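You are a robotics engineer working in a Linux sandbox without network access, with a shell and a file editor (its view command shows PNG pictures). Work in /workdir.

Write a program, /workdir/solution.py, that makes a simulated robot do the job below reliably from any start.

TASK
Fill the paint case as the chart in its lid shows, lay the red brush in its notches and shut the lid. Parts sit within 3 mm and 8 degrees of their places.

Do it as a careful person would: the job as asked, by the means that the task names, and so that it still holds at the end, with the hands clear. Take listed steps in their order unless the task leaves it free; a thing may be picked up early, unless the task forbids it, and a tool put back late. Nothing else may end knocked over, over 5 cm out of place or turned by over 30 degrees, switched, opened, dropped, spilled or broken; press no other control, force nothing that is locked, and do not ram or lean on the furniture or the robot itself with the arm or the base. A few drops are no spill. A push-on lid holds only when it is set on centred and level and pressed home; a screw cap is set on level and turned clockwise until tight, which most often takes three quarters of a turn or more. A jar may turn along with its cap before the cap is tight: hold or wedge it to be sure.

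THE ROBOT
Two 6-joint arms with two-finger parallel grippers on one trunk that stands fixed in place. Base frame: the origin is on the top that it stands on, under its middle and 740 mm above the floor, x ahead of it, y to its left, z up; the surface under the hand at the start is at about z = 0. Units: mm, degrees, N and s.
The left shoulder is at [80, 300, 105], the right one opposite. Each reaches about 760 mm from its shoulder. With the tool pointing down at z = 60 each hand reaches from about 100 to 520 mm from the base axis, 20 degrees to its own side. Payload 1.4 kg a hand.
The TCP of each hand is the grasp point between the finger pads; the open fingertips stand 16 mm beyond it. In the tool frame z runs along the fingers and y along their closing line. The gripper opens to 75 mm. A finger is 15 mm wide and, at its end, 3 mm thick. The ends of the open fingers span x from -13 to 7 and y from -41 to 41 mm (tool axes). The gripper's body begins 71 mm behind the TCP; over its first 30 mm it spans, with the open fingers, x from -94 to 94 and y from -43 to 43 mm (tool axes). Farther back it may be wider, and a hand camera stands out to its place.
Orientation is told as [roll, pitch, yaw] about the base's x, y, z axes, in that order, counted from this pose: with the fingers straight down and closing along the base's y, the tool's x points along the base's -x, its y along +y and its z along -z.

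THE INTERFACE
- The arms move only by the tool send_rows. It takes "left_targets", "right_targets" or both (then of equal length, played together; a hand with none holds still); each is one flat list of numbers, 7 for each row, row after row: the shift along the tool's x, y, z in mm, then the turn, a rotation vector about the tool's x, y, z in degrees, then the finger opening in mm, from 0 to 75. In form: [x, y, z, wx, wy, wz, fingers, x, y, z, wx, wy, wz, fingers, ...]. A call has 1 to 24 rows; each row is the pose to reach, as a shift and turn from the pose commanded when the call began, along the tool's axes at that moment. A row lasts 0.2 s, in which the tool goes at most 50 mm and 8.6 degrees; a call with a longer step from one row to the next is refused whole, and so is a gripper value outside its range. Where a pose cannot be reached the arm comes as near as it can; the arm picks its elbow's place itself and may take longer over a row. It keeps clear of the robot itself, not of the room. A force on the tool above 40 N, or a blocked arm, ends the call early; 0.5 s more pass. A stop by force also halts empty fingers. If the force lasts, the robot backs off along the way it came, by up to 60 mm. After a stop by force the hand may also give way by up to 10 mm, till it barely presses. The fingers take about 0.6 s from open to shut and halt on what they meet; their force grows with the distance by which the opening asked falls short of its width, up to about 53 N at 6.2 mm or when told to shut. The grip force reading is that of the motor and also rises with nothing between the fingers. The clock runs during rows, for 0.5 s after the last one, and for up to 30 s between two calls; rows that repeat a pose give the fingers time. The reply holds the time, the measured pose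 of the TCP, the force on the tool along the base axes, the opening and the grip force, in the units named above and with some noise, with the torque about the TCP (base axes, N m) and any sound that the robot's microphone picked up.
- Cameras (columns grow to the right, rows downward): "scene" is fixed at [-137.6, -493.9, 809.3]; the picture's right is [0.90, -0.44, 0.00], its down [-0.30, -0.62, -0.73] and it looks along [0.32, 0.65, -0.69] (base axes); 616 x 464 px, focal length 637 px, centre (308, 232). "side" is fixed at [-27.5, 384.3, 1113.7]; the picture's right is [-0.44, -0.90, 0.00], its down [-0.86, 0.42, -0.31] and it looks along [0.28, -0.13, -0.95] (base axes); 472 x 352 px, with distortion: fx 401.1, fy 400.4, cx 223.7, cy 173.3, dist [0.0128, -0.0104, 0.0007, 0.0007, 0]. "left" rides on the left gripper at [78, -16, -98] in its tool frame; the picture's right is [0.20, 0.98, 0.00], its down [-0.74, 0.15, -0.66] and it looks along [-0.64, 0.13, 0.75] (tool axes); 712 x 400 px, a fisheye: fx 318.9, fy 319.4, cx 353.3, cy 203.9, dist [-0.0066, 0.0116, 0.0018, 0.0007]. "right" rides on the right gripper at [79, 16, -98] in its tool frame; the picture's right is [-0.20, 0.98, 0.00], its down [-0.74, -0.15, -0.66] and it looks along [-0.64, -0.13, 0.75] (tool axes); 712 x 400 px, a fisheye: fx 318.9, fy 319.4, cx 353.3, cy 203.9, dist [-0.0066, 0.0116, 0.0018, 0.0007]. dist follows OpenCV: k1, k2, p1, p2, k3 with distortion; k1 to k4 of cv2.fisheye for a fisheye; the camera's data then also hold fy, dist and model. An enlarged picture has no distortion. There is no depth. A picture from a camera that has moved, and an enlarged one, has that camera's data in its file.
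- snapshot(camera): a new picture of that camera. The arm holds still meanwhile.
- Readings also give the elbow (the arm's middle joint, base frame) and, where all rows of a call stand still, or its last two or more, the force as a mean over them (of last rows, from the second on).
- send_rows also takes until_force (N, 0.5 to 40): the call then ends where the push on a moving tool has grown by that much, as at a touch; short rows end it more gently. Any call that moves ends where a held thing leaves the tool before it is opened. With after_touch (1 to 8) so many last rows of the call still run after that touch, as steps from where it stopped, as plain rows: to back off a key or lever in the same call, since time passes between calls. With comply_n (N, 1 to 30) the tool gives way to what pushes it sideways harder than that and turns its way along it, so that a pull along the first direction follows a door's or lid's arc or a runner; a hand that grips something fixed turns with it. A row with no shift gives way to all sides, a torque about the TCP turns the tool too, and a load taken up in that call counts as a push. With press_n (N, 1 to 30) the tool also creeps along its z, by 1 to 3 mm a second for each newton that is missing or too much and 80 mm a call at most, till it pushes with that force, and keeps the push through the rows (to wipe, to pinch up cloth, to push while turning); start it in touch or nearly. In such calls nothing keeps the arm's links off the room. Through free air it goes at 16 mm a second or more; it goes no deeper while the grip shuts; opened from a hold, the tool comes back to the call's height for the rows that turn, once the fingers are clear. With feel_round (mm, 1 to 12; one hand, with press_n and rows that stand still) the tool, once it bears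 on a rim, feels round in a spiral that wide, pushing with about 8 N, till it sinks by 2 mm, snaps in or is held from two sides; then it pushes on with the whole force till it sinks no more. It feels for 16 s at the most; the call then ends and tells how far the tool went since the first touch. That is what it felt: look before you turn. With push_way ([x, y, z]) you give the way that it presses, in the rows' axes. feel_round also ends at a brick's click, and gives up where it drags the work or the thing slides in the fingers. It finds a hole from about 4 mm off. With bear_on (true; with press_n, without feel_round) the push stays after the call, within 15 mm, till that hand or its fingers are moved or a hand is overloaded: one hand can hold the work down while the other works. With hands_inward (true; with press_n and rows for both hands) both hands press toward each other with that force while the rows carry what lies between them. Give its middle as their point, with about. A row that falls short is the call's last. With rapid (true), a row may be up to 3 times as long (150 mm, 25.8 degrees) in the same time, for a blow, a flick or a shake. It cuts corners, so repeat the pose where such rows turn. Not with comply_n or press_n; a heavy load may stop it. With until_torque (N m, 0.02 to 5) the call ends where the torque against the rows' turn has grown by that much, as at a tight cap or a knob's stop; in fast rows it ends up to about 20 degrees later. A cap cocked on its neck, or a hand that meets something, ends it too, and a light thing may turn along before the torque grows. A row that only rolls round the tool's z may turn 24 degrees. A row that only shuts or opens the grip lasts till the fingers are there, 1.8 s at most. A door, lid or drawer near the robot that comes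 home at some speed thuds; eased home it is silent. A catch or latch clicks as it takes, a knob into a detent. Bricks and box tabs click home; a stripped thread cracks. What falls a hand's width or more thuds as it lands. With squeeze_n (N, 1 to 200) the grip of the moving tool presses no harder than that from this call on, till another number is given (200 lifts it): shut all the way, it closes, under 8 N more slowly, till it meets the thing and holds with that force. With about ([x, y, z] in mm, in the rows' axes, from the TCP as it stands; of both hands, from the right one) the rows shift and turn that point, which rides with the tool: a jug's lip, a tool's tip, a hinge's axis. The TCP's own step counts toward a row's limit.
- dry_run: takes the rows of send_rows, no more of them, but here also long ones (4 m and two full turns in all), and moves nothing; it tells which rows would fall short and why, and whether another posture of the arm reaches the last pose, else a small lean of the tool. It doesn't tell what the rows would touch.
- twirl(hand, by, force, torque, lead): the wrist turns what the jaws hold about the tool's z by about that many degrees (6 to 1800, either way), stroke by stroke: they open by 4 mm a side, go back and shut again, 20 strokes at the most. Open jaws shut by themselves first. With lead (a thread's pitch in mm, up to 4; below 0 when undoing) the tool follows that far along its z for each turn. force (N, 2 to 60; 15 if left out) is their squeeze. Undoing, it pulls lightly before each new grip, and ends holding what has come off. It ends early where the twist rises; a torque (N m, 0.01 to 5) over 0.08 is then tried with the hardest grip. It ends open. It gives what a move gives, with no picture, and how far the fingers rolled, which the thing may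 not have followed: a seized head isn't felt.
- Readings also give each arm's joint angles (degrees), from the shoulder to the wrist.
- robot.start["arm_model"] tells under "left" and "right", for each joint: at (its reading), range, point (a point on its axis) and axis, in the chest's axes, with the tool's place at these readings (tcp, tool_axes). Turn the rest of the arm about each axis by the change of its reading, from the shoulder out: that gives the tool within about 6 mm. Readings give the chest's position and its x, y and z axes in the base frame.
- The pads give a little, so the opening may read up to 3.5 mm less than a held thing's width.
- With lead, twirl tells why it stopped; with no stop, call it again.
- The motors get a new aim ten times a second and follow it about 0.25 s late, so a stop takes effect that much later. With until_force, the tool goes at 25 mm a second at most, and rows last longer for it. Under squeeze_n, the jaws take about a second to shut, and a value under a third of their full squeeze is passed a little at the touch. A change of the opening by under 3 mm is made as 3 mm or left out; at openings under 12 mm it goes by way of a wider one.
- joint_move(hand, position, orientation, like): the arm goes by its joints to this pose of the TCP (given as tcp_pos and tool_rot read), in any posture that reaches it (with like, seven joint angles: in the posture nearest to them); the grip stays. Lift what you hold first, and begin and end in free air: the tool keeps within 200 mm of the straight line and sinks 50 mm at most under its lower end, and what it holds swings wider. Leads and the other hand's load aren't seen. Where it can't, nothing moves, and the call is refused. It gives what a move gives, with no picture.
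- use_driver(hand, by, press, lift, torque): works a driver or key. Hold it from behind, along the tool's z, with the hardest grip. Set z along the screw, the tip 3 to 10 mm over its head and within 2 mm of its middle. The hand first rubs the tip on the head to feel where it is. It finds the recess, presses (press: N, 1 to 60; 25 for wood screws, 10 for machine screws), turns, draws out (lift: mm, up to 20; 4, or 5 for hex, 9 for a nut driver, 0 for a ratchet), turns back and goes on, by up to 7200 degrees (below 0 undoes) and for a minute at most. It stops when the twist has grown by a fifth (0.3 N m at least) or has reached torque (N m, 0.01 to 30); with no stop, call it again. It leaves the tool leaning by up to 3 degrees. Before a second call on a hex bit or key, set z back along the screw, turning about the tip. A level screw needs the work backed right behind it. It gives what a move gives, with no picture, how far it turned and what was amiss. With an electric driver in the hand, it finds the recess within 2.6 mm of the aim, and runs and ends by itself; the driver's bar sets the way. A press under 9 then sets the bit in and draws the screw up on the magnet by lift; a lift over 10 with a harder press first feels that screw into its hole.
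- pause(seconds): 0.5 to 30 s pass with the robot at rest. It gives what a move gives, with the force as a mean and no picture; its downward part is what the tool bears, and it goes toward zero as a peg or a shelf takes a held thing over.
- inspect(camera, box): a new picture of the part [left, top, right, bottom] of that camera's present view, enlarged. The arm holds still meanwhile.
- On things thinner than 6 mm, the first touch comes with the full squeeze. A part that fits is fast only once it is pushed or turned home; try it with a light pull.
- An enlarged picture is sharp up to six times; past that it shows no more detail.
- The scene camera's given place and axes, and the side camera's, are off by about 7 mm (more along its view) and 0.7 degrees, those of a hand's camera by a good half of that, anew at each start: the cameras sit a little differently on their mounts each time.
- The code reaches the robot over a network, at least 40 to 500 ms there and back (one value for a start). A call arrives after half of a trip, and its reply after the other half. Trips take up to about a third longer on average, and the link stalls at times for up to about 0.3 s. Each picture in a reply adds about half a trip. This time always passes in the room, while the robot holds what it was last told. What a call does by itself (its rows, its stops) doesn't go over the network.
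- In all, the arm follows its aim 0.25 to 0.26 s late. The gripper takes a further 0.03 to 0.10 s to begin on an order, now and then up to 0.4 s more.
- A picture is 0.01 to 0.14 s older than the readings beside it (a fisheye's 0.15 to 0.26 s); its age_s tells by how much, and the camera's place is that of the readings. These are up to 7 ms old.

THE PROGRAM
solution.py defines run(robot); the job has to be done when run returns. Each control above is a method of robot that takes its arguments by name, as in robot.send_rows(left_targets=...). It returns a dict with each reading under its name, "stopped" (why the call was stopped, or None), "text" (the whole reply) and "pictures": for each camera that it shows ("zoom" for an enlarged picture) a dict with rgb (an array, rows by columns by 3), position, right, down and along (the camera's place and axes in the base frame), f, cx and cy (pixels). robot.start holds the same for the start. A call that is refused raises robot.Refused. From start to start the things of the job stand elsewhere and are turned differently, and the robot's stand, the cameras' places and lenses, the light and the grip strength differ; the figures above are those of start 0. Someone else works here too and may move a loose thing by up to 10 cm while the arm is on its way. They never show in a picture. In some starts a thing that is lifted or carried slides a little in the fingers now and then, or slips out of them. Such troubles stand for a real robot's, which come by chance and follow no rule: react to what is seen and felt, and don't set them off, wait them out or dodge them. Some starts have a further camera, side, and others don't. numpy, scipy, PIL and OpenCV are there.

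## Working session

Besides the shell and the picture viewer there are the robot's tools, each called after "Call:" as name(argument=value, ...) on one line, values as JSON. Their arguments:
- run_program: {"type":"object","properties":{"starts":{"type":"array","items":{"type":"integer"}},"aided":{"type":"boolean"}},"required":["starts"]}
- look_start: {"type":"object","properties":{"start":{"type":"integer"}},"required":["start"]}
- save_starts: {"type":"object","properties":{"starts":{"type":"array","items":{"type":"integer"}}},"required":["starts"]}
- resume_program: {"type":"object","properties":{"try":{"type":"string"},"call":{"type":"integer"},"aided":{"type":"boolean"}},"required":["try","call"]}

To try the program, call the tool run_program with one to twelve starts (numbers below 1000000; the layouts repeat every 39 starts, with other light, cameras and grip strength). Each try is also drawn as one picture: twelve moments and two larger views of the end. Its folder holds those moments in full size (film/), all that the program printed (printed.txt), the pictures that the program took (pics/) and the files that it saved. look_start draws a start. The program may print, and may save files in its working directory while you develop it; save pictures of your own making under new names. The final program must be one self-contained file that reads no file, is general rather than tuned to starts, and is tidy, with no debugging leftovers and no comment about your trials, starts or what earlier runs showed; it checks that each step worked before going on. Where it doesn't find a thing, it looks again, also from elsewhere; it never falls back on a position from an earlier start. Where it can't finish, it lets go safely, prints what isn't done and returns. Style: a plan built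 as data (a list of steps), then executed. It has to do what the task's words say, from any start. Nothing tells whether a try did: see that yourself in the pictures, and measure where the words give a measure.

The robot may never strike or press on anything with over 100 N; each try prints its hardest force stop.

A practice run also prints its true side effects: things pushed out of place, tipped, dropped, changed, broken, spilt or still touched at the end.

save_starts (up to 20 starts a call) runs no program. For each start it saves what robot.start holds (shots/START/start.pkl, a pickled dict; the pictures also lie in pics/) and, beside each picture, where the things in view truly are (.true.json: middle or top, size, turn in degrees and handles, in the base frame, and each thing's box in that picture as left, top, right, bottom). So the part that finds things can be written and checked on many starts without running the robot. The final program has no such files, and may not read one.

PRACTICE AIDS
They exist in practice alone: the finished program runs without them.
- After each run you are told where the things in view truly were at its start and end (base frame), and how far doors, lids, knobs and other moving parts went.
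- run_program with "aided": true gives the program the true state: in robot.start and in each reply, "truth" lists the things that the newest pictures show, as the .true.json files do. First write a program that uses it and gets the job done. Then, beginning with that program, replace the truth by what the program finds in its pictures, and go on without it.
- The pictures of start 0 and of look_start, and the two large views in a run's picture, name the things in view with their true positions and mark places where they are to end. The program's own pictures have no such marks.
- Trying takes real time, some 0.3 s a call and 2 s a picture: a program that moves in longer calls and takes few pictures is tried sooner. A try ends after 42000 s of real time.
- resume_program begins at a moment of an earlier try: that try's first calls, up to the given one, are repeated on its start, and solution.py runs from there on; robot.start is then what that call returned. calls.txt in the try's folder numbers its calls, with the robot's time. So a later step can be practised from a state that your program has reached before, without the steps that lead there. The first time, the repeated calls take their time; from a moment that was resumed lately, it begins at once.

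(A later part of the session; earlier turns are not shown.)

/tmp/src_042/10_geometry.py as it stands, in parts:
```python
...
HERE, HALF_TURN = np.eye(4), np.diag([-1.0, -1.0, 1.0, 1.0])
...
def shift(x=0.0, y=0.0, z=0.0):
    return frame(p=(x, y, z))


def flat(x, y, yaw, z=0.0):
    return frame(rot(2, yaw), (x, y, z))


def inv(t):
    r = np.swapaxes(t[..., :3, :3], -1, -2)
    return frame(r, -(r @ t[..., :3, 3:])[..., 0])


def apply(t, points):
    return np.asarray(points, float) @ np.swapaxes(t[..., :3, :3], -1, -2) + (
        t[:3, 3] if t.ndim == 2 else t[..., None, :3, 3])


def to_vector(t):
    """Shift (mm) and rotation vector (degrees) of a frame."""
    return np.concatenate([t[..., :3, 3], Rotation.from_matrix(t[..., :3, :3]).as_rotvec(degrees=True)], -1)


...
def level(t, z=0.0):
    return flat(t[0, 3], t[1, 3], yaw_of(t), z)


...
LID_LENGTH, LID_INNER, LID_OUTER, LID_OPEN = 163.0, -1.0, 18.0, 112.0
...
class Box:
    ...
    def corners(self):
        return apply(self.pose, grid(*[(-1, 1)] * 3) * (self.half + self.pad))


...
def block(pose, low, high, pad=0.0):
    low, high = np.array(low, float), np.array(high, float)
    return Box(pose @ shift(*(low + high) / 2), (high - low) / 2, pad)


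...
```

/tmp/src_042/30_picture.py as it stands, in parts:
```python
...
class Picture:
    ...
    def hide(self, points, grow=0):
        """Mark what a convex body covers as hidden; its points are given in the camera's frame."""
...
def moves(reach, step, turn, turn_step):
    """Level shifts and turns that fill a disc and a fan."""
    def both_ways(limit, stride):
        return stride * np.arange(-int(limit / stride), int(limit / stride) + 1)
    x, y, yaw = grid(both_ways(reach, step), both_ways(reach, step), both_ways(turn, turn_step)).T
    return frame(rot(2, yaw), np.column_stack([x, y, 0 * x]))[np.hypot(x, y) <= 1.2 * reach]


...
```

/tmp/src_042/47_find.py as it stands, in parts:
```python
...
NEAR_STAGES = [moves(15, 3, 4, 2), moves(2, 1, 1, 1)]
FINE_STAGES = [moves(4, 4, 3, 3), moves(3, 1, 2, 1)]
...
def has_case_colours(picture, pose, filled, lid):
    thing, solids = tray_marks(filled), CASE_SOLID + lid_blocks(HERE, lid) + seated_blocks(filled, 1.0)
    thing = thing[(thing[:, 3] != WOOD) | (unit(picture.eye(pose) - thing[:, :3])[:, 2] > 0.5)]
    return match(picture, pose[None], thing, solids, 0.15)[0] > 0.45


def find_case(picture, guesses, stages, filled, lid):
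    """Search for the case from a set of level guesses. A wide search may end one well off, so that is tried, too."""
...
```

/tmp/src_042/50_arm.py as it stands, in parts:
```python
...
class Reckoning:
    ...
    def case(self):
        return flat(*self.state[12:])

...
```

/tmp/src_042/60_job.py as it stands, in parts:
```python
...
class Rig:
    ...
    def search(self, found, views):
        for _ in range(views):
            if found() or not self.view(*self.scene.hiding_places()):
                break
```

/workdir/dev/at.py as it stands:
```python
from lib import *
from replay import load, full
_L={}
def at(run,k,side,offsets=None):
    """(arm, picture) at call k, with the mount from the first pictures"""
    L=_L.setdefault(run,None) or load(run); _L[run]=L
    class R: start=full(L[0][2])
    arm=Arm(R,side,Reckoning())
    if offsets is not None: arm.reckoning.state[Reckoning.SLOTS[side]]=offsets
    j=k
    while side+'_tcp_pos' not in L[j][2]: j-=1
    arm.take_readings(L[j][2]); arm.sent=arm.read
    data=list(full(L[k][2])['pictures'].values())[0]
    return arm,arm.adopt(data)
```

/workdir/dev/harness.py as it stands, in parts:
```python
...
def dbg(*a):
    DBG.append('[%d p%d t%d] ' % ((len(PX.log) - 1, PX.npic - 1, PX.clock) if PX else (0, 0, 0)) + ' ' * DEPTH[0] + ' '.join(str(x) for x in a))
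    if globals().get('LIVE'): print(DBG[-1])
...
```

```bash
cd /workdir; cat dev/f.sh; grep -E 'pic |attempt|!!|STOP' runs/042_start256/dbg.txt | cut -c1-150 | head -90
```

```text
#!/bin/bash
# f.sh RUN k0 k1 [width]: dbg lines without the pic lines' tails
awk -F'[][ ]' -v A=$2 -v B=$3 '{k=$2+0} (k>=A&&k<=B)' /workdir/runs/$1*/dbg.txt|grep '^\['|grep -vE '= (left|right)$|steady (left|right) *$| travel |pic fixed'|sed -E 's/ chart 12 brush.*//; s/ p[0-9]+ t[0-9]+\]/]/'|cut -c1-${4:-140}
[0 p0 t0] attempt note what the first pictures show
[0 p0 t0]  pic fixed case ('1.00', (9, 0)) pans 9 as 9 chart 12 brush - 
[0 p0 t0]  pic fixed case None pans 10 as 10 chart 12 brush (12, 1) 
[0 p0 t0]  pic left case ('0.75', (18, 1)) pans 10 as 10 chart 12 brush (12, 1) [-0.  -0.2 -0.4 -2.2 -0.4  0. ]
[0 p0 t0]  pic right case None pans 10 as 10 chart 12 brush (4, -3) [0. 0. 0. 0. 0. 0.]
[0 p0 t0] attempt raise the hands
[3 p1 t9]   pic fixed case ('1.00', (9, 0)) pans 10 as 10 chart 12 brush (4, -3) 
[4 p2 t9]   pic fixed case ('0.85', (8, 0)) pans 11 as 11 chart 12 brush (4, -3) 
[5 p3 t9]   pic fixed case ('0.87', (8, 0)) pans 11 as 11 chart 12 brush (4, -3) 
[6 p4 t9]   pic fixed case None pans 11 as 11 chart 12 brush (4, -3) 
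[7 p5 t9]   pic fixed case ('0.84', (8, 0)) pans 11 as 11 chart 12 brush (4, -3) 
[8 p6 t9]   pic fixed case None pans 12 as 12 chart 12 brush (4, -3) 
[9 p7 t9]   pic fixed case None pans 12 as 12 chart 12 brush (4, -3) 
[9 p7 t9] attempt let both hands sight the case
[11 p8 t18]   pic right case ('0.76', (8, -1)) pans 12 as 12 chart 12 brush (4, -3) [ 0.8 -0.4 -0.3 -2.3 -0.5 -1.7]
[11 p8 t18] attempt find the pans and the brush 
[11 p8 t18] attempt see how much room there is
[13 p9 t24]    pic right case ('0.91', (14, -1)) pans 12 as 12 chart 12 brush (4, -3) [ 0.5  0.4 -1.1 -2.1 -0.3 -2.8]
[13 p9 t24] attempt fetch out pans from behind the lid 
[13 p9 t24] attempt fill well 1 of the back row
[16 p10 t33]   pic right case None pans 12 as 12 chart 12 brush (16, 1) [ 0.5  0.4 -1.1 -2.1 -0.3 -2.8]
[16 p10 t33]   !! Moved the pan was not where it had been
[16 p10 t33] attempt fill well 1 of the back row
[18 p11 t37]   pic right case None pans 12 as 12 chart 12 brush (16, 1) [ 0.5  0.4 -1.1 -2.1 -0.3 -2.8]
[28 p14 t59]    pic right case ('0.94', (13, 0)) pans 12 as 12 chart 12 brush (16, 1) [ 0.4 -0.1 -0.1 -2.6 -0.1 -2.8]
[30 p15 t63]   pic right case ('0.98', (9, 0)) pans 12 as 12 chart 12 brush (16, 1) [ 0.4 -1.  -0.6 -3.1  0.1 -2.7]
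[47 p22 t89] attempt fill well 2 of the back row
[49 p23 t97]     pic right case ('0.74', (11, 0)) pans 11 as 11 chart 12 brush (16, 1) [ 0.4 -0.  -0.3 -2.5 -0.1 -2.9]
[49 p23 t97]     !! Moved the case was not where it had been
[49 p23 t97] attempt fill well 2 of the back row
[51 p24 t103]    pic right case None pans 11 as 11 chart 12 brush (16, 1) [ 0.4 -0.  -0.3 -2.5 -0.1 -2.9]
[67 p28 t127]    pic right case ('0.84', (12, 0)) pans 11 as 11 chart 12 brush (16, 1) [ 0.4 -0.1 -0.1 -2.7 -0.1 -2.9]
[69 p29 t131]   pic right case ('0.78', (12, 1)) pans 11 as 11 chart 12 brush (16, 1) [ 0.3 -0.2  0.  -2.7  0.3 -3.7]
[78 p32 t148]    pic right case ('0.93', (11, 0)) pans 11 as 11 chart 12 brush (16, 1) [ 0.5 -0.2  0.1 -2.7  0.3 -3.4]
[80 p33 t150]   pic right case ('0.88', (11, 0)) pans 11 as 11 chart 12 brush (16, 1) [ 0.5 -0.3  0.1 -2.6  0.3 -3.3]
[90 p38 t167]   !! Setback the right arm fell short of its aim
[92 p39 t168]   pic right case ('0.90', (10, 0)) pans 11 as 11 chart 12 brush (16, 1) [ 0.5 -0.4  0.1 -2.4  0.4 -3.3]
[92 p39 t168] attempt fill well 2 of the back row
[94 p40 t171]   pic right case ('0.94', (9, 0)) pans 11 as 11 chart 12 brush (16, 1) [ 0.5 -0.4  0.1 -2.4  0.3 -3.2]
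[110 p48 t194]   !! Setback the right arm fell short of its aim
[111 p48 t196]   !! Setback the right arm fell short of its aim
[111 p48 t196] attempt fill well 2 of the back row
[122 p50 t212]   pic right case ('0.80', (9, 0)) pans 11 as 11 chart 12 brush (16, 1) [ 0.4 -0.7  0.2 -2.3 -0.1 -3.2]
[124 p51 t216]   pic right case ('0.79', (9, 0)) pans 11 as 11 chart 12 brush (16, 1) [ 0.4 -0.7  0.3 -2.4 -0.2 -3.2]
[133 p54 t230]    pic right case ('0.84', (9, 0)) pans 11 as 11 chart 12 brush (16, 1) [ 0.5 -0.5  0.4 -2.5 -0.  -3.3]
[135 p55 t234]   pic right case ('0.95', (9, 0)) pans 11 as 11 chart 12 brush (16, 1) [ 0.5 -0.5  0.4 -2.5  0.1 -3.2]
[155 p63 t262]   !! Setback the right arm fell short of its aim
[156 p63 t264]   !! Setback the right arm fell short of its aim
[156 p63 t264] attempt fill well 2 of the back row
[158 p64 t265]   pic right case ('0.96', (10, 0)) pans 11 as 11 chart 12 brush (16, 1) [ 0.5 -0.5  0.2 -2.4  0.2 -3.1]
[159 p65 t265]   !! Awkward the pan cannot be put in as it is held
[161 p66 t268]   pic right case ('0.87', (9, 0)) pans 11 as 11 chart 12 brush (16, 1) [ 0.4 -0.4  0.3 -2.4  0.2 -3.1]
[161 p66 t268] attempt fill well 2 of the back row
[171 p68 t285]   pic right case ('0.80', (7, 0)) pans 11 as 11 chart 12 brush (16, 1) [ 0.4 -0.4  0.1 -2.4  0.2 -3.2]
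[173 p69 t289]   pic right case ('0.80', (9, 0)) pans 11 as 11 chart 12 brush (16, 1) [ 0.4 -0.4  0.1 -2.5  0.2 -3.3]
[182 p72 t304]    pic right case ('0.86', (10, 0)) pans 11 as 11 chart 12 brush (16, 1) [ 0.5 -0.4  0.1 -2.5  0.2 -3.3]
[184 p73 t307]   pic right case ('0.96', (10, 0)) pans 11 as 11 chart 12 brush (16, 1) [ 0.5 -0.3  0.1 -2.5  0.2 -3.2]
[200 p81 t329]   !! Setback the right arm fell short of its aim
[201 p81 t330]   !! Setback the right arm fell short of its aim
[201 p81 t330] attempt fill well 2 of the back row
[203 p82 t331]   pic right case ('0.94', (10, 0)) pans 11 as 11 chart 12 brush (16, 1) [ 0.5 -0.4  0.  -2.3  0.3 -3.1]
[206 p84 t336]   !! Awkward the pan cannot be put in as it is held
[208 p85 t338]   pic right case ('0.88', (10, 0)) pans 11 as 11 chart 12 brush (16, 1) [ 0.5 -0.3  0.1 -2.2  0.3 -3.1]
[208 p85 t338] attempt fill well 2 of the back row
[217 p87 t354]   pic right case None pans 11 as 11 chart 12 brush (16, 1) [ 0.5 -0.3  0.1 -2.2  0.3 -3.1]
[219 p88 t357]   pic right case ('0.82', (11, 1)) pans 11 as 11 chart 12 brush (16, 1) [ 0.4 -0.2 -0.1 -2.5  0.2 -3.4]
[228 p91 t372]    pic right case ('0.95', (11, 0)) pans 11 as 11 chart 12 brush (16, 1) [ 0.5 -0.2 -0.1 -2.5  0.3 -3.4]
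[230 p92 t376]   pic right case ('0.96', (10, 0)) pans 11 as 11 chart 12 brush (16, 1) [ 0.5 -0.2 -0.1 -2.5  0.3 -3.4]
[246 p100 t396]   !! Setback the right arm fell short of its aim
[247 p100 t398]   !! Setback the right arm fell short of its aim
[247 p100 t398] attempt draw the hands back
[258 p102 t417]   pic right case None pans 11 as 11 chart 12 brush (16, 1) [ 0.6 -0.5 -0.3 -2.5  0.4 -3.3]
```

```bash
cd /workdir; dev/f.sh 042_start256 27 51 190; grep -n "def measure_case" -B1 -A26 src/*.py | cut -d- -f3-; grep -n "^def fit_case" -B1 -A62 src/47_find.py | cut -d- -f2-; python dev/pm.py 42_256 3 420 30 31 33 47 49
```

```text
[28]    pic right case ('0.94', (13, 0)) pans 12 as 12
[30]   pic right case ('0.98', (9, 0)) pans 12 as 12
[31]   gaps [36.1 -3.8] h 20.7 pan [-35.6   4.3  20.3   0.5  -1.    0.1] held [ 6.5  0.2 23.2] 
[33]   gaps [1.7 6.1] h 7.6 pan [-0.9 -5.5 10.4 -4.7  6.4  0.4] held [ 6.8  0.1 22.8] 
[35]   gaps [1.9 3.9] h 5.6 pan [-1.2 -3.3  8.2 -4.5  6.1  0.3] held [ 6.7  0.1 22.8] 
[39]   gaps [2.2 1.2] h -2.0 pan [-1.4 -0.6  1.1 -5.3  7.   0.3] held [ 6.7  0.1 22.8] sunk
[41]   gaps [0.2 0.2] h -1.1 pan [ 0.6  0.3  2.1 -5.7  7.2  0.4] held [ 6.7  0.1 22.8] sunk
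[43]   gaps [0.2 0.2] h -5.1 pan [ 0.4  0.3 -4.8 -0.5  0.5  0.4] held [ 6.7  0.1 22.8] sunk
[43]   let_go right 48.0 
[46]   confirm_seat right pan(554 -91 6 y167 t0) 0
[47]    lodged 0 [ 0.4  0.2 -0.1 -0.1 -0.2  0.2]
[47] attempt fill well 2 of the back row
[47]  look_where_it_fell 
[47]  move_aside pan(245 -134 0 y39 t0) -inf = Move(57.2 right w24 (0 1 24 y-90 t10) ->(190 -204 0 y-3 t0))
[47]  put_aside pan(245 -134 0 y39 t0) Move(57.2 right w24 (0 1 24 y-90 t10) ->(190 -204 0 y-3 t0))
[47]   pick pan(245 -134 0 y39 t0) Move(57.2 right w24 (0 1 24 y-90 t10) ->(190 -204 0 y-3 t0))
[49]     pic right case ('0.74', (11, 0)) pans 11 as 11
[49]     !! Moved the case was not where it had been
[49]  look_where_it_fell 
[49] attempt fill well 2 of the back row
[49]  look_where_it_fell 
[49]  move_aside pan(245 -134 0 y39 t0) -inf = Move(47.2 right w36 (-1 0 23 y180 t0) ->(174 -174 0 y-22 t0))
[49]  put_aside pan(245 -134 0 y39 t0) Move(47.2 right w36 (-1 0 23 y180 t0) ->(174 -174 0 y-22 t0))
[49]   pick pan(245 -134 0 y39 t0) Move(47.2 right w36 (-1 0 23 y180 t0) ->(174 -174 0 y-22 t0))
[51]    pic right case None pans 11 as 11

src/62_carry.py:277:def measure_case(rig, arm, picture):
    """The case's frame as this hand sees it in a close picture."""
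    scene = rig.scene
    fit = (find_case(picture, scene.case[None], NEAR_STAGES, scene.filled, scene.lid)
           or fit_case(picture, scene.case, scene.filled, scene.lid))
    if fit is None:
        raise Moved("the case")
    arm.learn(picture, fit, is_case=True)
    scene.place_case(fit.pose, 4.0)
    return fit.pose


def approach(rig, arm, goals):
    """Bring the held part over the one of the goals (in the case's frame) that suits its grip, and give that goal."""
    scene, held = rig.scene, arm.load.held
    rig.park(rig.arms[other(arm.side)])
    ratings = rate_stops(rig.space(arm, arm.width + 3, loaded=False), shift(z=2) @ scene.case @ goals @ inv(held), 0)
    if ratings.max() == -np.inf:
        raise Awkward(f"the {arm.load.part.NAME} cannot be put in as it is held")
    goal, case = goals[ratings.argmax()], scene.case
    rig.travel(arm, raised(rig, arm, case @ goal @ inv(held), arm.width, (30.0, 24.0)), wary=True)
    rig.glance(arm)
    if shifted(case, scene.case):
        raise Moved("the case")
    return goal



42:def fit_case(picture, guess, filled, lid):
    """The case's fit near a guess, or None if the picture's edges do not bear it out."""
    fit = fit_edges(picture, guess, lambda eye: case_edges(filled, lid, eye), reaches(picture, guess, 5.0), [9] * 6)
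    return fit if fit.share > 0.61 and fit.found >= 70 and tilt_of(fit.pose) < 9 and abs(fit.pose[2, 3]) < 30 else None


def has_case_colours(picture, pose, filled, lid):
    thing, solids = tray_marks(filled), CASE_SOLID + lid_blocks(HERE, lid) + seated_blocks(filled, 1.0)
    thing = thing[(thing[:, 3] != WOOD) | (unit(picture.eye(pose) - thing[:, :3])[:, 2] > 0.5)]
    return match(picture, pose[None], thing, solids, 0.15)[0] > 0.45


def find_case(picture, guesses, stages, filled, lid):
    """Search for the case from a set of level guesses. A wide search may end one well off, so that is tried, too."""
    thing, solids = tray_marks(filled), CASE_SOLID + lid_blocks(HERE, lid)[:1]
    thing = thing[in_sight(thing[:, :3], picture.eye(guesses[len(guesses) // 2]), seated_blocks(filled, 0.5))]

    def score(poses):
        return likeness(picture, poses, thing, solids)[0]

    def best_from(starts):
        fits = [fit_case(picture, pose, filled, lid) for pose in starts]
        return best_fit(fit for fit in fits if fit and has_case_colours(picture, fit.pose, filled, lid))

    if len(guesses) > 300:
        guesses = guesses[np.argsort(scored(lambda poses: likeness(picture, poses, thing[::5])[0], guesses))[-300:]]
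    best = best_from([*seek(score, guesses, stages, 4), *guesses[:len(guesses) == 1]])
    if best is None or len(guesses) == 1:
        return best
    return best_fit([best, best_from(best.pose @ shift(x) for x in (-WELL_PITCH, WELL_PITCH))])


def fit_pan(picture, guess, slack=3.0, spread=ON_TABLE):
    """A pan's fit near a guess, or None. White paint shows no edge, so it is also tried without."""
    for painted, least in ((True, 0.62), (False, 0.7)):
        fit = fit_edges(picture, guess, partial(pan_edges, painted=painted), reaches(picture, guess, slack), spread)
        if fit.share > least and fit.found > 22:
            return fit
    return None


def find_pans(picture, places):
    """Fits of the pans that stand upright on the table at any of these places."""
    def score(poses):
        return match(picture, poses, PAN_MARKS, PAN_SOLID)

    places = places[picture.shows(picture.pixels(places), 0) & (picture.sharpness(places) > 0.42)]
    poses = level_frames(places)
    poses = poses[scored(lambda some: match(picture, some, BLOB_CORE), poses) > 0.5]
    poses = poses[scored(lambda some: match(picture, some, BLOB_RING), poses) > 0.45]
    poses = level_frames(poses[:, :3, 3], range(0, 180, 20))
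    fits = []
    for pose in peaks(poses, scored(score, poses), 0.42, 26, 24):
        pose = seek(score, pose, [moves(3, 1.5, 12, 4)])[0]
        in_view = picture.shows(picture.pixels(apply(pose, loop(12, 18, PAN[2], 4)))).mean() > 0.7
        fit = fit_pan(picture, pose, 4.0) if in_view and score(pose[None])[0] > 0.48 else None
        if fit and score(fit.pose[None])[0] + max(fit.share - 0.75, 0) > 0.55:
            fits.append(fit)
    return fits


def even_patches(picture):
    """The pixels of each patch of even colour that is about as big as a face of a pan, and not bare table."""
```

View /workdir/view/m.png

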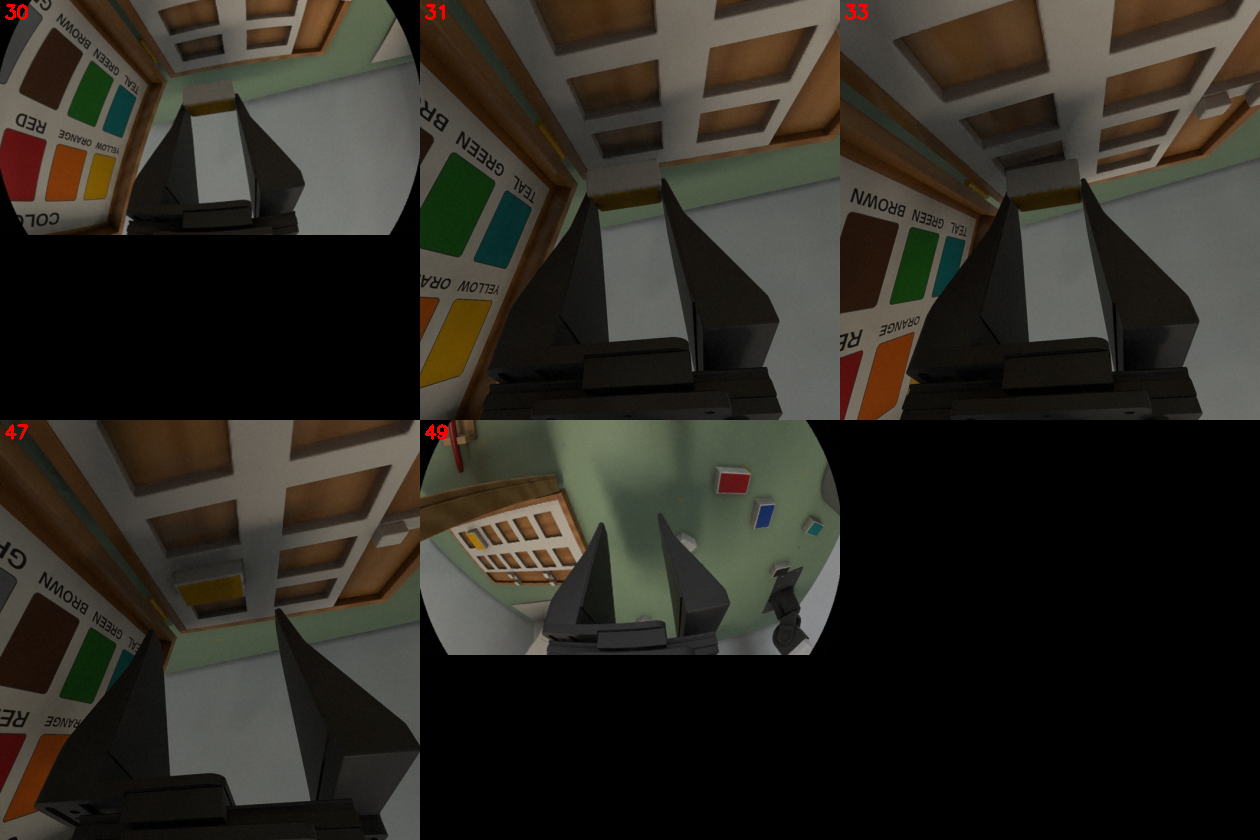

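```bash
cd /workdir; grep -n "def place_case" -A22 src/55_scene.py | cut -d- -f2-; grep -n "def take_in" -A62 src/55_scene.py | cut -d- -f2-; grep -n "^NEAR_STAGES\|^WIDE_STAGES\|_STAGES =" src/*.py; grep -n "^def best_fit" -A5 src/*.py;  grep -n "^def shifted" -A8 src/*.py; grep -n "^def case_edges" -A32 src/40_models.py | cut -d- -f2-; grep -n "^def fit_edges" -A62 src/30_picture.py | cut -d- -f2-
```

```text
102:    def place_case(self, pose, doubt):
        """Parts that lie in the case go along with it; no pan can stand on the table there."""
        case = level(pose)
        for part in self.lying():
            if self.in_case(part.pose):
                part.pose = case @ inv(self.case) @ part.pose
        self.case, self.case_doubt = case, doubt
        self.pans = [pan for pan in self.pans if not (pan.stands and self.in_case(pan.pose))]

    def take_up(self, part):
        part.pose = None
        self.brush_height = BRUSH_RADIUS if part is self.brush else self.brush_height

    def seat(self, pan, well):
        self.pans = [loose for loose in self.pans if loose is not pan]
        self.filled[well], self.missed = pan, None if self.missed is pan else self.missed

    def unseat(self, well, pose):
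        """Count a well's pan as loose again; pose is in the case's frame."""
        self.pans.append(self.filled.pop(well))
        self.pans[-1].pose, self.pans[-1].doubt = self.case @ pose, 15.0

    def lose(self, part, pose):
46:    def take_in(self, picture, arm=None):
        """Bring everything up to date from a wide picture. Gives the case's fit in it, or None."""
        case = self.track_case(picture, arm)
        self.track_pans(picture)
        self.track_brush(picture)
        self.table.add(picture, self.lid_blocks())
        self.update_table()
        return case

    def update_table(self):
        lid = [] if self.case is None else lid_blocks(self.case, LID_OPEN)[:1]
        self.table.update(self.low_blocks() + lid + self.trodden + FOOT_PLATES)

    def track_case(self, picture, arm):
        """Find the case in a picture, near where it was if that is known. Gives the fit or None."""
        if self.case is None:
            self.table.add(picture, [])
            places = Table.CELLS[::2, ::2][cv2.erode(np.uint8(~self.table.bare), disc(11))[::2, ::2] > 0]
            places = places[picture.shows(picture.pixels(places)) & (picture.sharpness(places) > 0.42)]
            places = places[(norm(places - (350, 0, 0)) < 420) & (places[:, 0] > 130)]
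            guesses = level_frames(places, range(0, 360, 6))
            fit = find_case(picture, guesses, FINE_STAGES, self.filled, self.lid) if len(places) else None
        elif self.lid == 0:
            fit = find_shut_case(picture, self.case)
            self.seen_shut |= fit is not None
            if fit is None and find_case(picture, self.case[None], NEAR_STAGES, self.filled, LID_OPEN):
                self.lid = LID_OPEN
            return fit
        else:
            fit = self.refind_case(picture)
        if fit is None:
            return None
        if self.way_round_known < 0.5:
            fit = self.right_way_round(picture, fit)
        if arm:
            arm.learn(picture, fit, is_case=True)
        doubt = picture.doubt(fit.pose[:3, 3])
        trust, slack = (8, 1.5 * doubt) if arm else (0, 25 + doubt)
        if self.case is None or doubt < self.case_doubt + trust or norm(fit.pose[:2, 3] - self.case[:2, 3]) > slack:
            self.place_case(arm.reckoning.case if arm else fit.pose, doubt)
        for k, readings in enumerate(self.swatches if self.lid == LID_OPEN else []):
            colour = swatch_colour(picture, fit.pose, k)
            if colour is not None:
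                readings.append((picture.sharpness(fit.pose[:3, 3]), colour))
        return fit

    def right_way_round(self, picture, fit):
        """The wells look alike from both sides. Of a fit and its turned twin, give the one that all pictures favour."""
        twin = find_case(picture, (fit.pose @ CASE_TWIN)[None], NEAR_STAGES, self.filled, self.lid)
        own, rival = fit.merit, max(twin.merit if twin else 0, 0.6 * fit.merit)
        self.way_round_known += (own - rival) / max(own + rival, 500)
        if self.way_round_known >= 0:
            return fit
        self.swatches, self.way_round_known, self.case_doubt = [[] for _ in WELLS], -self.way_round_known, np.inf
        return twin

    def place_case(self, pose, doubt):
        """Parts that lie in the case go along with it; no pan can stand on the table there."""
        case = level(pose)
        for part in self.lying():
            if self.in_case(part.pose):
                part.pose = case @ inv(self.case) @ part.pose
        self.case, self.case_doubt = case, doubt
src/47_find.py:7:NEAR_STAGES = [moves(15, 3, 4, 2), moves(2, 1, 1, 1)]
src/47_find.py:8:FINE_STAGES = [moves(4, 4, 3, 3), moves(3, 1, 2, 1)]
src/47_find.py:38:def best_fit(fits):
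src/47_find.py-39-    return max(filter(None, fits), key=lambda fit: fit.merit, default=None)
src/47_find.py-40-
src/47_find.py-41-
src/47_find.py-42-def fit_case(picture, guess, filled, lid):
src/47_find.py-43-    """The case's fit near a guess, or None if the picture's edges do not bear it out."""
src/60_job.py:11:def shifted(before, after, period=360):
src/60_job.py-12-    return norm(before[:2, 3] - after[:2, 3]) > 16 or abs(wrap(yaw_of(before) - yaw_of(after), period)) > 9
src/60_job.py-13-
src/60_job.py-14-
src/60_job.py-15-def slanted(degrees, turn):
src/60_job.py-16-    """A direction so far off the upright, toward another side at each turn."""
src/60_job.py-17-    return rot(2, 137 * turn) @ rot(1, degrees) @ (0, 0, 1)
src/60_job.py-18-
src/60_job.py-19-
89:def case_edges(filled, lid, eye):
    """The edges of the white tray and the case's outline, as far as the eye sees them."""
    rows = []
    for k in set(range(len(WELLS))) - set(filled):
        top, foot = WELL_EDGES[k].copy(), WELL_EDGES[k].copy()
        top[:, 2] -= 0.15 * (((eye - top[:, :3]) * top[:, 6:9]).sum(1) > 0)
        foot[:, 2] = FLOOR_Z
        mouth = foot[:, :3] + (eye - foot[:, :3]) * (TRAY_Z - FLOOR_Z) / (eye[2] - FLOOR_Z)
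        rows += [top, foot[(np.abs(mouth[:, :2] - WELLS[k]) < np.subtract(WELL_HALF, 0.8)).all(1)]]
    side, front, back = TRAY
    for s in (-1, 1):
        rows.append(edge_points((s * side, front, TRAY_Z), (s * side, back, TRAY_Z), (s, 0, 0), 4, WHITE_ENDS))
    rows.append(edge_points((-side, back, TRAY_Z), (side, back, TRAY_Z), (0, 1, 0), 4, WHITE_ENDS))
    heights = (TRAY_Z, FLOOR_Z) if front - eye[1] > 0.15 * eye[2] else (TRAY_Z,)
    for z in heights:
        rows.append(edge_points((-side, front, z), (side, front, z), (0, -1, 0), 4 * len(heights), WHITE_ENDS))
    rim = outline((-CASE_HALF[0], -CASE_HALF[1], TRAY_Z - 11), (*CASE_HALF, TRAY_Z + 0.5), 1.0, eye, 8, WOOD_ENDS)
    edges = np.vstack(rows + [rim[rim[:, 1] < CASE_HALF[1] - 5]])
    covers = seated_blocks(filled, 1.5) + [Box(b.pose, b.half, 1.5) for b in notch_blocks(HERE)]
    rows = [edges[in_sight(edges[:, :3], eye, covers)]]
    for seat in SEATS[list(filled), :3, 3]:
        rows.append(paint_edges(eye - seat, 7) + np.r_[seat, np.zeros(7)])
    edges = np.vstack(rows)
    return edges[in_sight(edges[:, :3], eye, lid_blocks(HERE, lid))]


def finger_edges(opening):
    """The outline of the open fingers' ends as the hand's camera sees it."""
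    rows = []
    for s in (1, -1):
        inner = s * opening / 2
        rows += [edge_points((6.8, inner + s * 2.0, 15), (6.8, inner + s * 7.4, -12), (1, s, 0), 1.5, DARK_ENDS),
                 edge_points((-5.3, inner, 15), (-26.5, inner, -11.5), (-1, -s, 0), 2, DARK_ENDS),
266:def fit_edges(picture, guess, edges_from, reaches, spread, prior=None):
    """Move a thing (base frame) till its edges lie on the picture's, held to the prior within the spread."""
    pose = inv(picture.pose) @ guess
    prior = pose if prior is None else inv(picture.pose) @ prior
    stiffness = np.diag(1 / np.square(spread))
    probes = from_vector(np.eye(6) * 0.01)
    for reach in reaches:
        edges = edges_from(inv(pose)[:3, 3])
        found, normal, weight = find_edges(picture, pose, edges, reach)
        shown = ~np.isnan(weight)
        points, found, normal, weight = edges[shown, :3], found[shown], normal[shown], weight[shown]
        scale = max(0.7, reach / 2.5)

        def misses(p):
            return ((picture.project(apply(p, points)) - found) * normal).sum(-1)

        for _ in range(3):
            miss = misses(pose)
            slopes = (misses(pose @ probes) - miss).T / 0.01
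            w = weight / (1 + (miss / scale) ** 2) ** 2 / scale ** 2
            information = slopes.T @ (slopes * w[:, None]) + stiffness
            pull = slopes.T @ (w * miss) + stiffness @ to_vector(inv(prior) @ pose)
            pose = pose @ from_vector(-np.linalg.solve(information, pull))
    return Fit(picture.pose @ pose, weight @ (np.abs(misses(pose)) < 1.2), len(points), np.linalg.inv(information))
```

```bash
cd /workdir; grep -n "def refind_case" -A22 src/55_scene.py | cut -d- -f2-; grep -n "find_case(\|fit_case(" src/*.py | cut -c1-170; grep -n "class Fit" -A22 src/30_picture.py | cut -d- -f2-; grep -n "def learn" -A22 src/50_arm.py | cut -d- -f2-; echo; grep -n "attempt fill well 1 of the front" runs/042_start251/dbg.txt | head -3; python - <<'E'
import re,glob
# jumps of the first gap reading at each seating, over recent runs
n=0
for f in sorted(glob.glob('/workdir/runs/03[3-9]_*/dbg.txt')+glob.glob('/workdir/runs/04*/dbg.txt')):
    for l in open(f):
        m=re.search(r'gaps \[\s*(\S+)\s+(\S+?)\s*\]',l)
        if m:
            n+=1
            if max(abs(float(m[1])),abs(float(m[2])))>15: print(f[14:27],l[:110].strip())
print(n)
E
```

```text
174:    def refind_case(self, picture):
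        tray = apply(self.case, grid(np.linspace(-110, 110, 7), (-60, -14, 42), (TRAY_Z,)))
        if (picture.shows(picture.pixels(tray)) & in_sight(tray, picture.pose[:3, 3], self.lid_blocks())).sum() < 4:
            return None
        near = find_case(picture, self.case[None], NEAR_STAGES, self.filled, self.lid)
        if near and near.share > 0.78:
            return near
        far = find_case(picture, self.case @ moves(120, 7, 30, 5), FINE_STAGES, self.filled, self.lid)
        return best_fit((near, far))

    def track_pans(self, picture):
        """Merge the pans in a picture with the known ones; forget those in whose place it shows bare table."""
        places = Table.CELLS[40:-20, 30:-30].reshape(-1, 3)
        taken = [] if self.case is None else [block(self.case, (*np.negative(CASE_HALF), 0), (*CASE_HALF, 1), 8)]
        for box in taken + [pan_block(pan.pose, 14) for pan in self.pans if pan.pose is not None and not pan.stands]:
            places = places[box.distance(places) > 0]
        sightings, now = [], max((pan.seen for pan in self.pans), default=0) + 1
        for fit in find_pans(picture, places):
            colour, doubt = pan_colour(picture, fit.pose), picture.doubt(fit.pose[:3, 3])
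            if colour is not None and doubt < 45 and not self.in_case(fit.pose):
                sightings.append(Pan(level(fit.pose), doubt, [(picture.sharpness(fit.pose[:3, 3]), colour)], now))
        lying = [pan for pan in self.pans if pan.stands]
        costs = np.array([[norm(new.pose[:2, 3] - old.pose[:2, 3]) / (12 + new.doubt + old.doubt)
src/47_find.py:42:def fit_case(picture, guess, filled, lid):
src/47_find.py:54:def find_case(picture, guesses, stages, filled, lid):
src/47_find.py:63:        fits = [fit_case(picture, pose, filled, lid) for pose in starts]
src/55_scene.py:67:            fit = find_case(picture, guesses, FINE_STAGES, self.filled, self.lid) if len(places) else None
src/55_scene.py:71:            if fit is None and find_case(picture, self.case[None], NEAR_STAGES, self.filled, LID_OPEN):
src/55_scene.py:75:            fit = self.refind_case(picture)
src/55_scene.py:94:        twin = find_case(picture, (fit.pose @ CASE_TWIN)[None], NEAR_STAGES, self.filled, self.lid)
src/55_scene.py:174:    def refind_case(self, picture):
src/55_scene.py:178:        near = find_case(picture, self.case[None], NEAR_STAGES, self.filled, self.lid)
src/55_scene.py:181:        far = find_case(picture, self.case @ moves(120, 7, 30, 5), FINE_STAGES, self.filled, self.lid)
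src/62_carry.py:280:    fit = (find_case(picture, scene.case[None], NEAR_STAGES, scene.filled, scene.lid)
src/62_carry.py:281:           or fit_case(picture, scene.case, scene.filled, scene.lid))
251:class Fit:
    pose: np.ndarray
    found: float = 0.0
    shown: int = 0
    covariance: np.ndarray = None

    @property
    def share(self):
        return self.found / max(self.shown, 1)

    @property
    def merit(self):
        return self.found * self.share


def fit_edges(picture, guess, edges_from, reaches, spread, prior=None):
    """Move a thing (base frame) till its edges lie on the picture's, held to the prior within the spread."""
    pose = inv(picture.pose) @ guess
    prior = pose if prior is None else inv(picture.pose) @ prior
    stiffness = np.diag(1 / np.square(spread))
    probes = from_vector(np.eye(6) * 0.01)
    for reach in reaches:
        edges = edges_from(inv(pose)[:3, 3])
60:    def learn(self, side, read, in_tool, fit_covariance, is_case):
        """Take in a thing that lies flat on the table, as a hand at the reading saw it."""
        slot, rows = self.SLOTS[side], slice(0, 6) if is_case else slice(2, 5)
        seen = offset_by(side, read, self.state[slot]) @ in_tool

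        def faults(state):
            meant = frame(rot(2, state[..., 14]), state[..., 12:] * (1, 1, 0)) if is_case else level(seen)
            return to_vector(inv(meant) @ offset_by(side, read, state[..., slot]) @ in_tool)[..., rows]

        def update(state, covariance, limit):
            fault = faults(state)
            slopes = (faults(state + 0.1 * np.eye(15)) - fault).T / 0.1
            spread = slopes @ covariance @ slopes.T + (9 * fit_covariance + np.diag(self.NOISE ** 2))[rows, rows]
            if fault @ np.linalg.solve(spread, fault) > limit:
                return False
            gain = covariance @ slopes.T @ np.linalg.inv(spread)
            self.state, self.covariance = state - gain @ fault, covariance - gain @ slopes @ covariance
            return True

        wander = self.DRIFT.copy()
        wander[slot] = 0.05 * self.SPREAD[slot]
        covariance = self.covariance + np.diag(wander ** 2)
        if not is_case:
-
236:    def learn(self, picture, fit, is_case):
        """Refine the joint offsets from a thing that lies flat on the table; moves picture and fit along."""
        in_tool = inv(self.tool) @ fit.pose
        self.reckoning.learn(self.side, self.read, in_tool, fit.covariance, is_case)
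        self.place(picture)
        fit.pose = self.tool @ in_tool

216:[273 p97 t488] attempt fill well 1 of the front row
228:[276 p98 t496] attempt fill well 1 of the front row
258:[307 p106 t558] attempt fill well 1 of the front row
042_start212/ [330 p121 t592]   gaps [31.1 -0.4] h 21.0 pan [-30.2   0.7  20.7   0.   -1.1   1.2] held [ 7.   0.1 23.2]
042_start212/ [332 p122 t597]   gaps [-27.7   5.3] h 7.1 pan [28.2 -4.6 10.  -4.6  7.1 -0.5] held [ 6.8  0.1 23.4]
042_start256/ [31 p16 t63]   gaps [36.1 -3.8] h 20.7 pan [-35.6   4.3  20.3   0.5  -1.    0.1] held [ 6.5  0.2 23.2]
4496
```

```bash
cd /workdir/dev; cat lib.py | head -20; grep -E "^\[(329|328|327) " ../runs/042_start212/dbg.txt | cut -c1-170; cat > t50.py <<'E'
from at import *
import lib
def test(run,k,offs,guess,filled={}):
    arm,p=at(run,k-1,'right' if len(offs)==6 else 'left',offs[:6])
    f=find_case(p,guess@moves(40,7,6,3),FINE_STAGES,filled,LID_OPEN); case=level(f.pose); print('wide',to_vector(f.pose),f.share)
    arm,p=at(run,k,arm.side,offs[:6])
    held=shift(6.5,.2,23.2)
    p.hide(apply(inv(arm.mount),block(HERE,(-16,-19,2),(24,19,30)).corners()),1)
    orig=lib.fit_case
    G=find_case.__globals__
    def spy(*a):
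        r=orig(*a); print('  ',np.round(to_vector(inv(case)@a[1]),0),'->',None if r is None else (np.round(to_vector(inv(case)@r.pose),1),round(r.share,2),round(r.merit),has_case_colours(p,r.pose,filled,LID_OPEN))); return r
    G['fit_case']=spy
    r=find_case(p,case[None],NEAR_STAGES,filled,LID_OPEN); G['fit_case']=orig
    print('near',None if r is None else np.round(to_vector(inv(case)@r.pose),1))
test('42_256',31,[0.4,-1.,-0.6,-3.1,0.1,-2.7],flat(505,-44,167))
E
OMP_NUM_THREADS=1 python t50.py; cd ..; dev/f.sh 042_start251 273 372 150 | grep -v "look_where\|  view" | head -90
```

```text
import sys,glob,pickle,time,json,os
sys.path.insert(0,'/workdir/dev')
dbg=lambda *a:None
for f in sorted(glob.glob('/workdir/src/*.py')): exec(compile(open(f).read(),f,'exec'))
np.set_printoptions(precision=2,suppress=True,linewidth=190)
def rpose(r,h):
    a=r[h+'_tool_rot'];return frame(rot(2,a[2])@rot(1,a[1])@rot(0,a[0])@TOOL_DOWN,r[h+'_tcp_pos'])
def loadlog(run): return pickle.load(open(glob.glob(f'/workdir/runs/{run}*')[0]+'/log.pkl','rb'))
def hide_hand0(p,T,w,grow=20):
    C=inv(p.pose)@T
    for s in(1,-1):
        for a,b in zip(FINGER,FINGER[1:]):
            pts=np.array([(x,s*(w/2+y),z) for z,f,bk,t in(a,b) for x in(f,bk) for y in(0,t)]);p.hide(apply(C,pts),grow)
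    p.hide(apply(C,grid((-96,15),(-60,60),(-55,-75))),grow)
def draw(p,pts=(),scale=1):
    im=np.clip(p.rgb,0,255).astype(np.uint8).copy();im[p.hidden>0]=(im[p.hidden>0]*.6+(0,0,60)).astype(np.uint8)
    if scale!=1: im=cv2.resize(im,None,fx=scale,fy=scale,interpolation=cv2.INTER_CUBIC)
    for P,c in pts:
        for u in p.pixels(P):
            if (abs(u)<5000).all(): cv2.circle(im,tuple(np.round(((u+.5)*scale-.5)*16).astype(int).tolist()),20,c,-1,cv2.LINE_AA,4)
[327 p119 t588]    pic right case ('0.84', (18, 1)) pans 6 as 6 chart 12 brush (20, 2) [ 1.6 -0.2  0.4 -3.7 -0.5  1.8]
[329 p120 t592]   pic right case ('0.67', (19, 1)) pans 6 as 6 chart 12 brush (20, 2) [ 1.7 -0.7 -0.2 -6.1 -1.   2.1]
wide [510.1  -37.71  -0.37   0.22   0.07 166.86] 0.98480076
   [12. -2.  0.  0.  0. -2.] -> None
   [ 12. -12.   0.   0.   0.  -1.] -> None
   [12. -5.  0.  0.  0. -2.] -> None
   [-17.   2.   0.   0.   0.   1.] -> None
   [0. 0. 0. 0. 0. 0.] -> None
near None
[273]    lodged 3 [-0.5  0.2 -0.3 -0.4  0.1  0.9]
[273]    lodged 4 [ 0.4  0.2 -0.2  0.1 -2.   0.1]
[273]    lodged 5 [ 0.8  0.2 -0.1  0.3 -2.1 -0. ]
[273] attempt fill well 1 of the front row
[273]  move_aside pan(327 303 0 y57 t0) -inf = Move(26.9 left w36 (-1 0 23 y180 t0) ->(161 62 0 y-62 t0))
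[273]  put_aside pan(327 303 0 y57 t0) Move(26.9 left w36 (-1 0 23 y180 t0) ->(161 62 0 y-62 t0))
[273]   pick pan(327 303 0 y57 t0) Move(26.9 left w36 (-1 0 23 y180 t0) ->(161 62 0 y-62 t0))
[276]    pic left case None pans 6 as 6
[276]    !! Moved the pan was not where it had been
[276] attempt fill well 1 of the front row
[276]  move_aside pan(318 286 0 y52 t0) -inf = Move(26.8 left w36 (-1 0 23 y180 t0) ->(209 13 0 y-76 t0))
[276]  put_aside pan(318 286 0 y52 t0) Move(26.8 left w36 (-1 0 23 y180 t0) ->(209 13 0 y-76 t0))
[276]   pick pan(318 286 0 y52 t0) Move(26.8 left w36 (-1 0 23 y180 t0) ->(209 13 0 y-76 t0))
[278]    pic left case None pans 6 as 6
[280]    colour [0.13 0.54 0.54] [0.13 0.53 0.53] 3.8827232904485363
[280]    close [-1.3 -2.6 -0.1  0.5  2.3 -0.3] [ 2.6  1.  -1.   2.1 -1.7 -0.8]
[282]    down [-0.3 -0.9 -0.6 -0.  -0.1 -0. ]
[284]   set_down left (209 13 0 y-76 t0)
[291]    let_go left 51.2 
[294]    pic left case ('0.71', (16, 2)) pans 6 as 6
[294]  move_aside pan(209 17 0 y105 t0) 7.6 
[294]  pick pan(209 17 0 y105 t0) Move(1.6 right w36 (-8 0 23 y180 t40) ->(616 -30 6 y3 t0))
[297]   pic right case None pans 6 as 6
[299]   colour [0.11 0.53 0.55] [0.13 0.54 0.54] 4.314333073936013
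[299]   close [-2.4 -0.1  0.7  0.4 -0.7 -0.2] [ 1.5 -0.2  0.2 -3.5 -0.6  2. ]
[301]   down [-0.   0.2 -0.4  0.1 -0.   0. ]
[303]  seat_pan right 6
[305]    pic right case ('0.87', (18, 1)) pans 6 as 6
[307]   pic right case ('0.65', (46, 1)) pans 6 as 6
[307]   !! Moved the case was not where it had been
[307] attempt fill well 1 of the front row
[307]  seat_pan right 6
[307]   !! Awkward the pan cannot be put in as it is held
[307] attempt fill well 1 of the front row
[307]  set_down right
[312]   let_go right 50.9 
[316]   pic right case None pans 6 as 6
[316]  move_aside pan(389 -10 0 y96 t0) -inf 
[318]   pic right case ('0.83', (16, 2)) pans 6 as 6
[320]   pic right case ('0.64', (21, 3)) pans 6 as 6
[320]  move_aside pan(384 -14 0 y96 t0) -inf 
[320]  clear_behind_lid [pan(384 -14 0 y96 t0)]
[320]   best_hold [pan(384 -14 0 y96 t0)] = Fork(left 90,-163 f-1 [-47.  60.]>[30.  0.] end 30 r40) (7s cpu)
[320]   take_lid Fork(left 90,-163 f-1 [-47.  60.]>[30.  0.] end 30 r40)
[323]     pic left case ('0.82', (21, 3)) pans 6 as 6
[325]    pic left case ('0.83', (20, 3)) pans 6 as 6
[328]    turn_lid Fork(left 90,-163 f-1 [-47.  60.]>[30.  0.] end 30 r40) 95.0 
[331]    lid width 19.2
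[331]    turn_lid Fork(left 90,-163 f-1 [-47.  60.]>[30.  0.] end 30 r40) 30.0 
[337]    lid width 28.8
[337]   move_aside pan(386 -13 0 y95 t0) = Move(12.6 right w24 (2 5 23 y-117 t30) ->(181 -86 0 y101 t0))
[337]   put_aside pan(386 -13 0 y95 t0) Move(12.6 right w24 (2 5 23 y-117 t30) ->(181 -86 0 y101 t0))
[337]    pick pan(386 -13 0 y95 t0) Move(12.6 right w24 (2 5 23 y-117 t30) ->(181 -86 0 y101 t0))
[340]      pic right case None pans 6 as 6
[342]     pic right case None pans 6 as 6
[344]     colour [0.19 0.52 0.52] [0.13 0.54 0.54] 3.995014081923771
[344]     close [ 0.2 -0.5  1.   1.3 -0.1 -0.3] [ 1.7 -0.1  0.1 -3.8 -0.2  1.5]
[346]     down [-0.2 -0.6  0.5  0.1  0.1 -0.2]
[348]    set_down right (181 -86 0 y101 t0)
[354]     let_go right 39.4 
[358]     pic right case None pans 6 as 6
[360]    pic right case None pans 6 as 6
[362]   leave_lid_open Fork(left 90,-163 f-1 [-47.  60.]>[30.  0.] end 30 r40)
[362]    turn_lid Fork(left 90,-163 f-1 [-47.  60.]>[30.  0.] end 30 r40) 112.0 
[369]    pic left case ('0.83', (21, 3)) pans 6 as 6
[369]  move_aside pan(189 -83 0 y100 t0) -inf 
[371]   pic left case ('0.93', (21, 3)) pans 6 as 6
```

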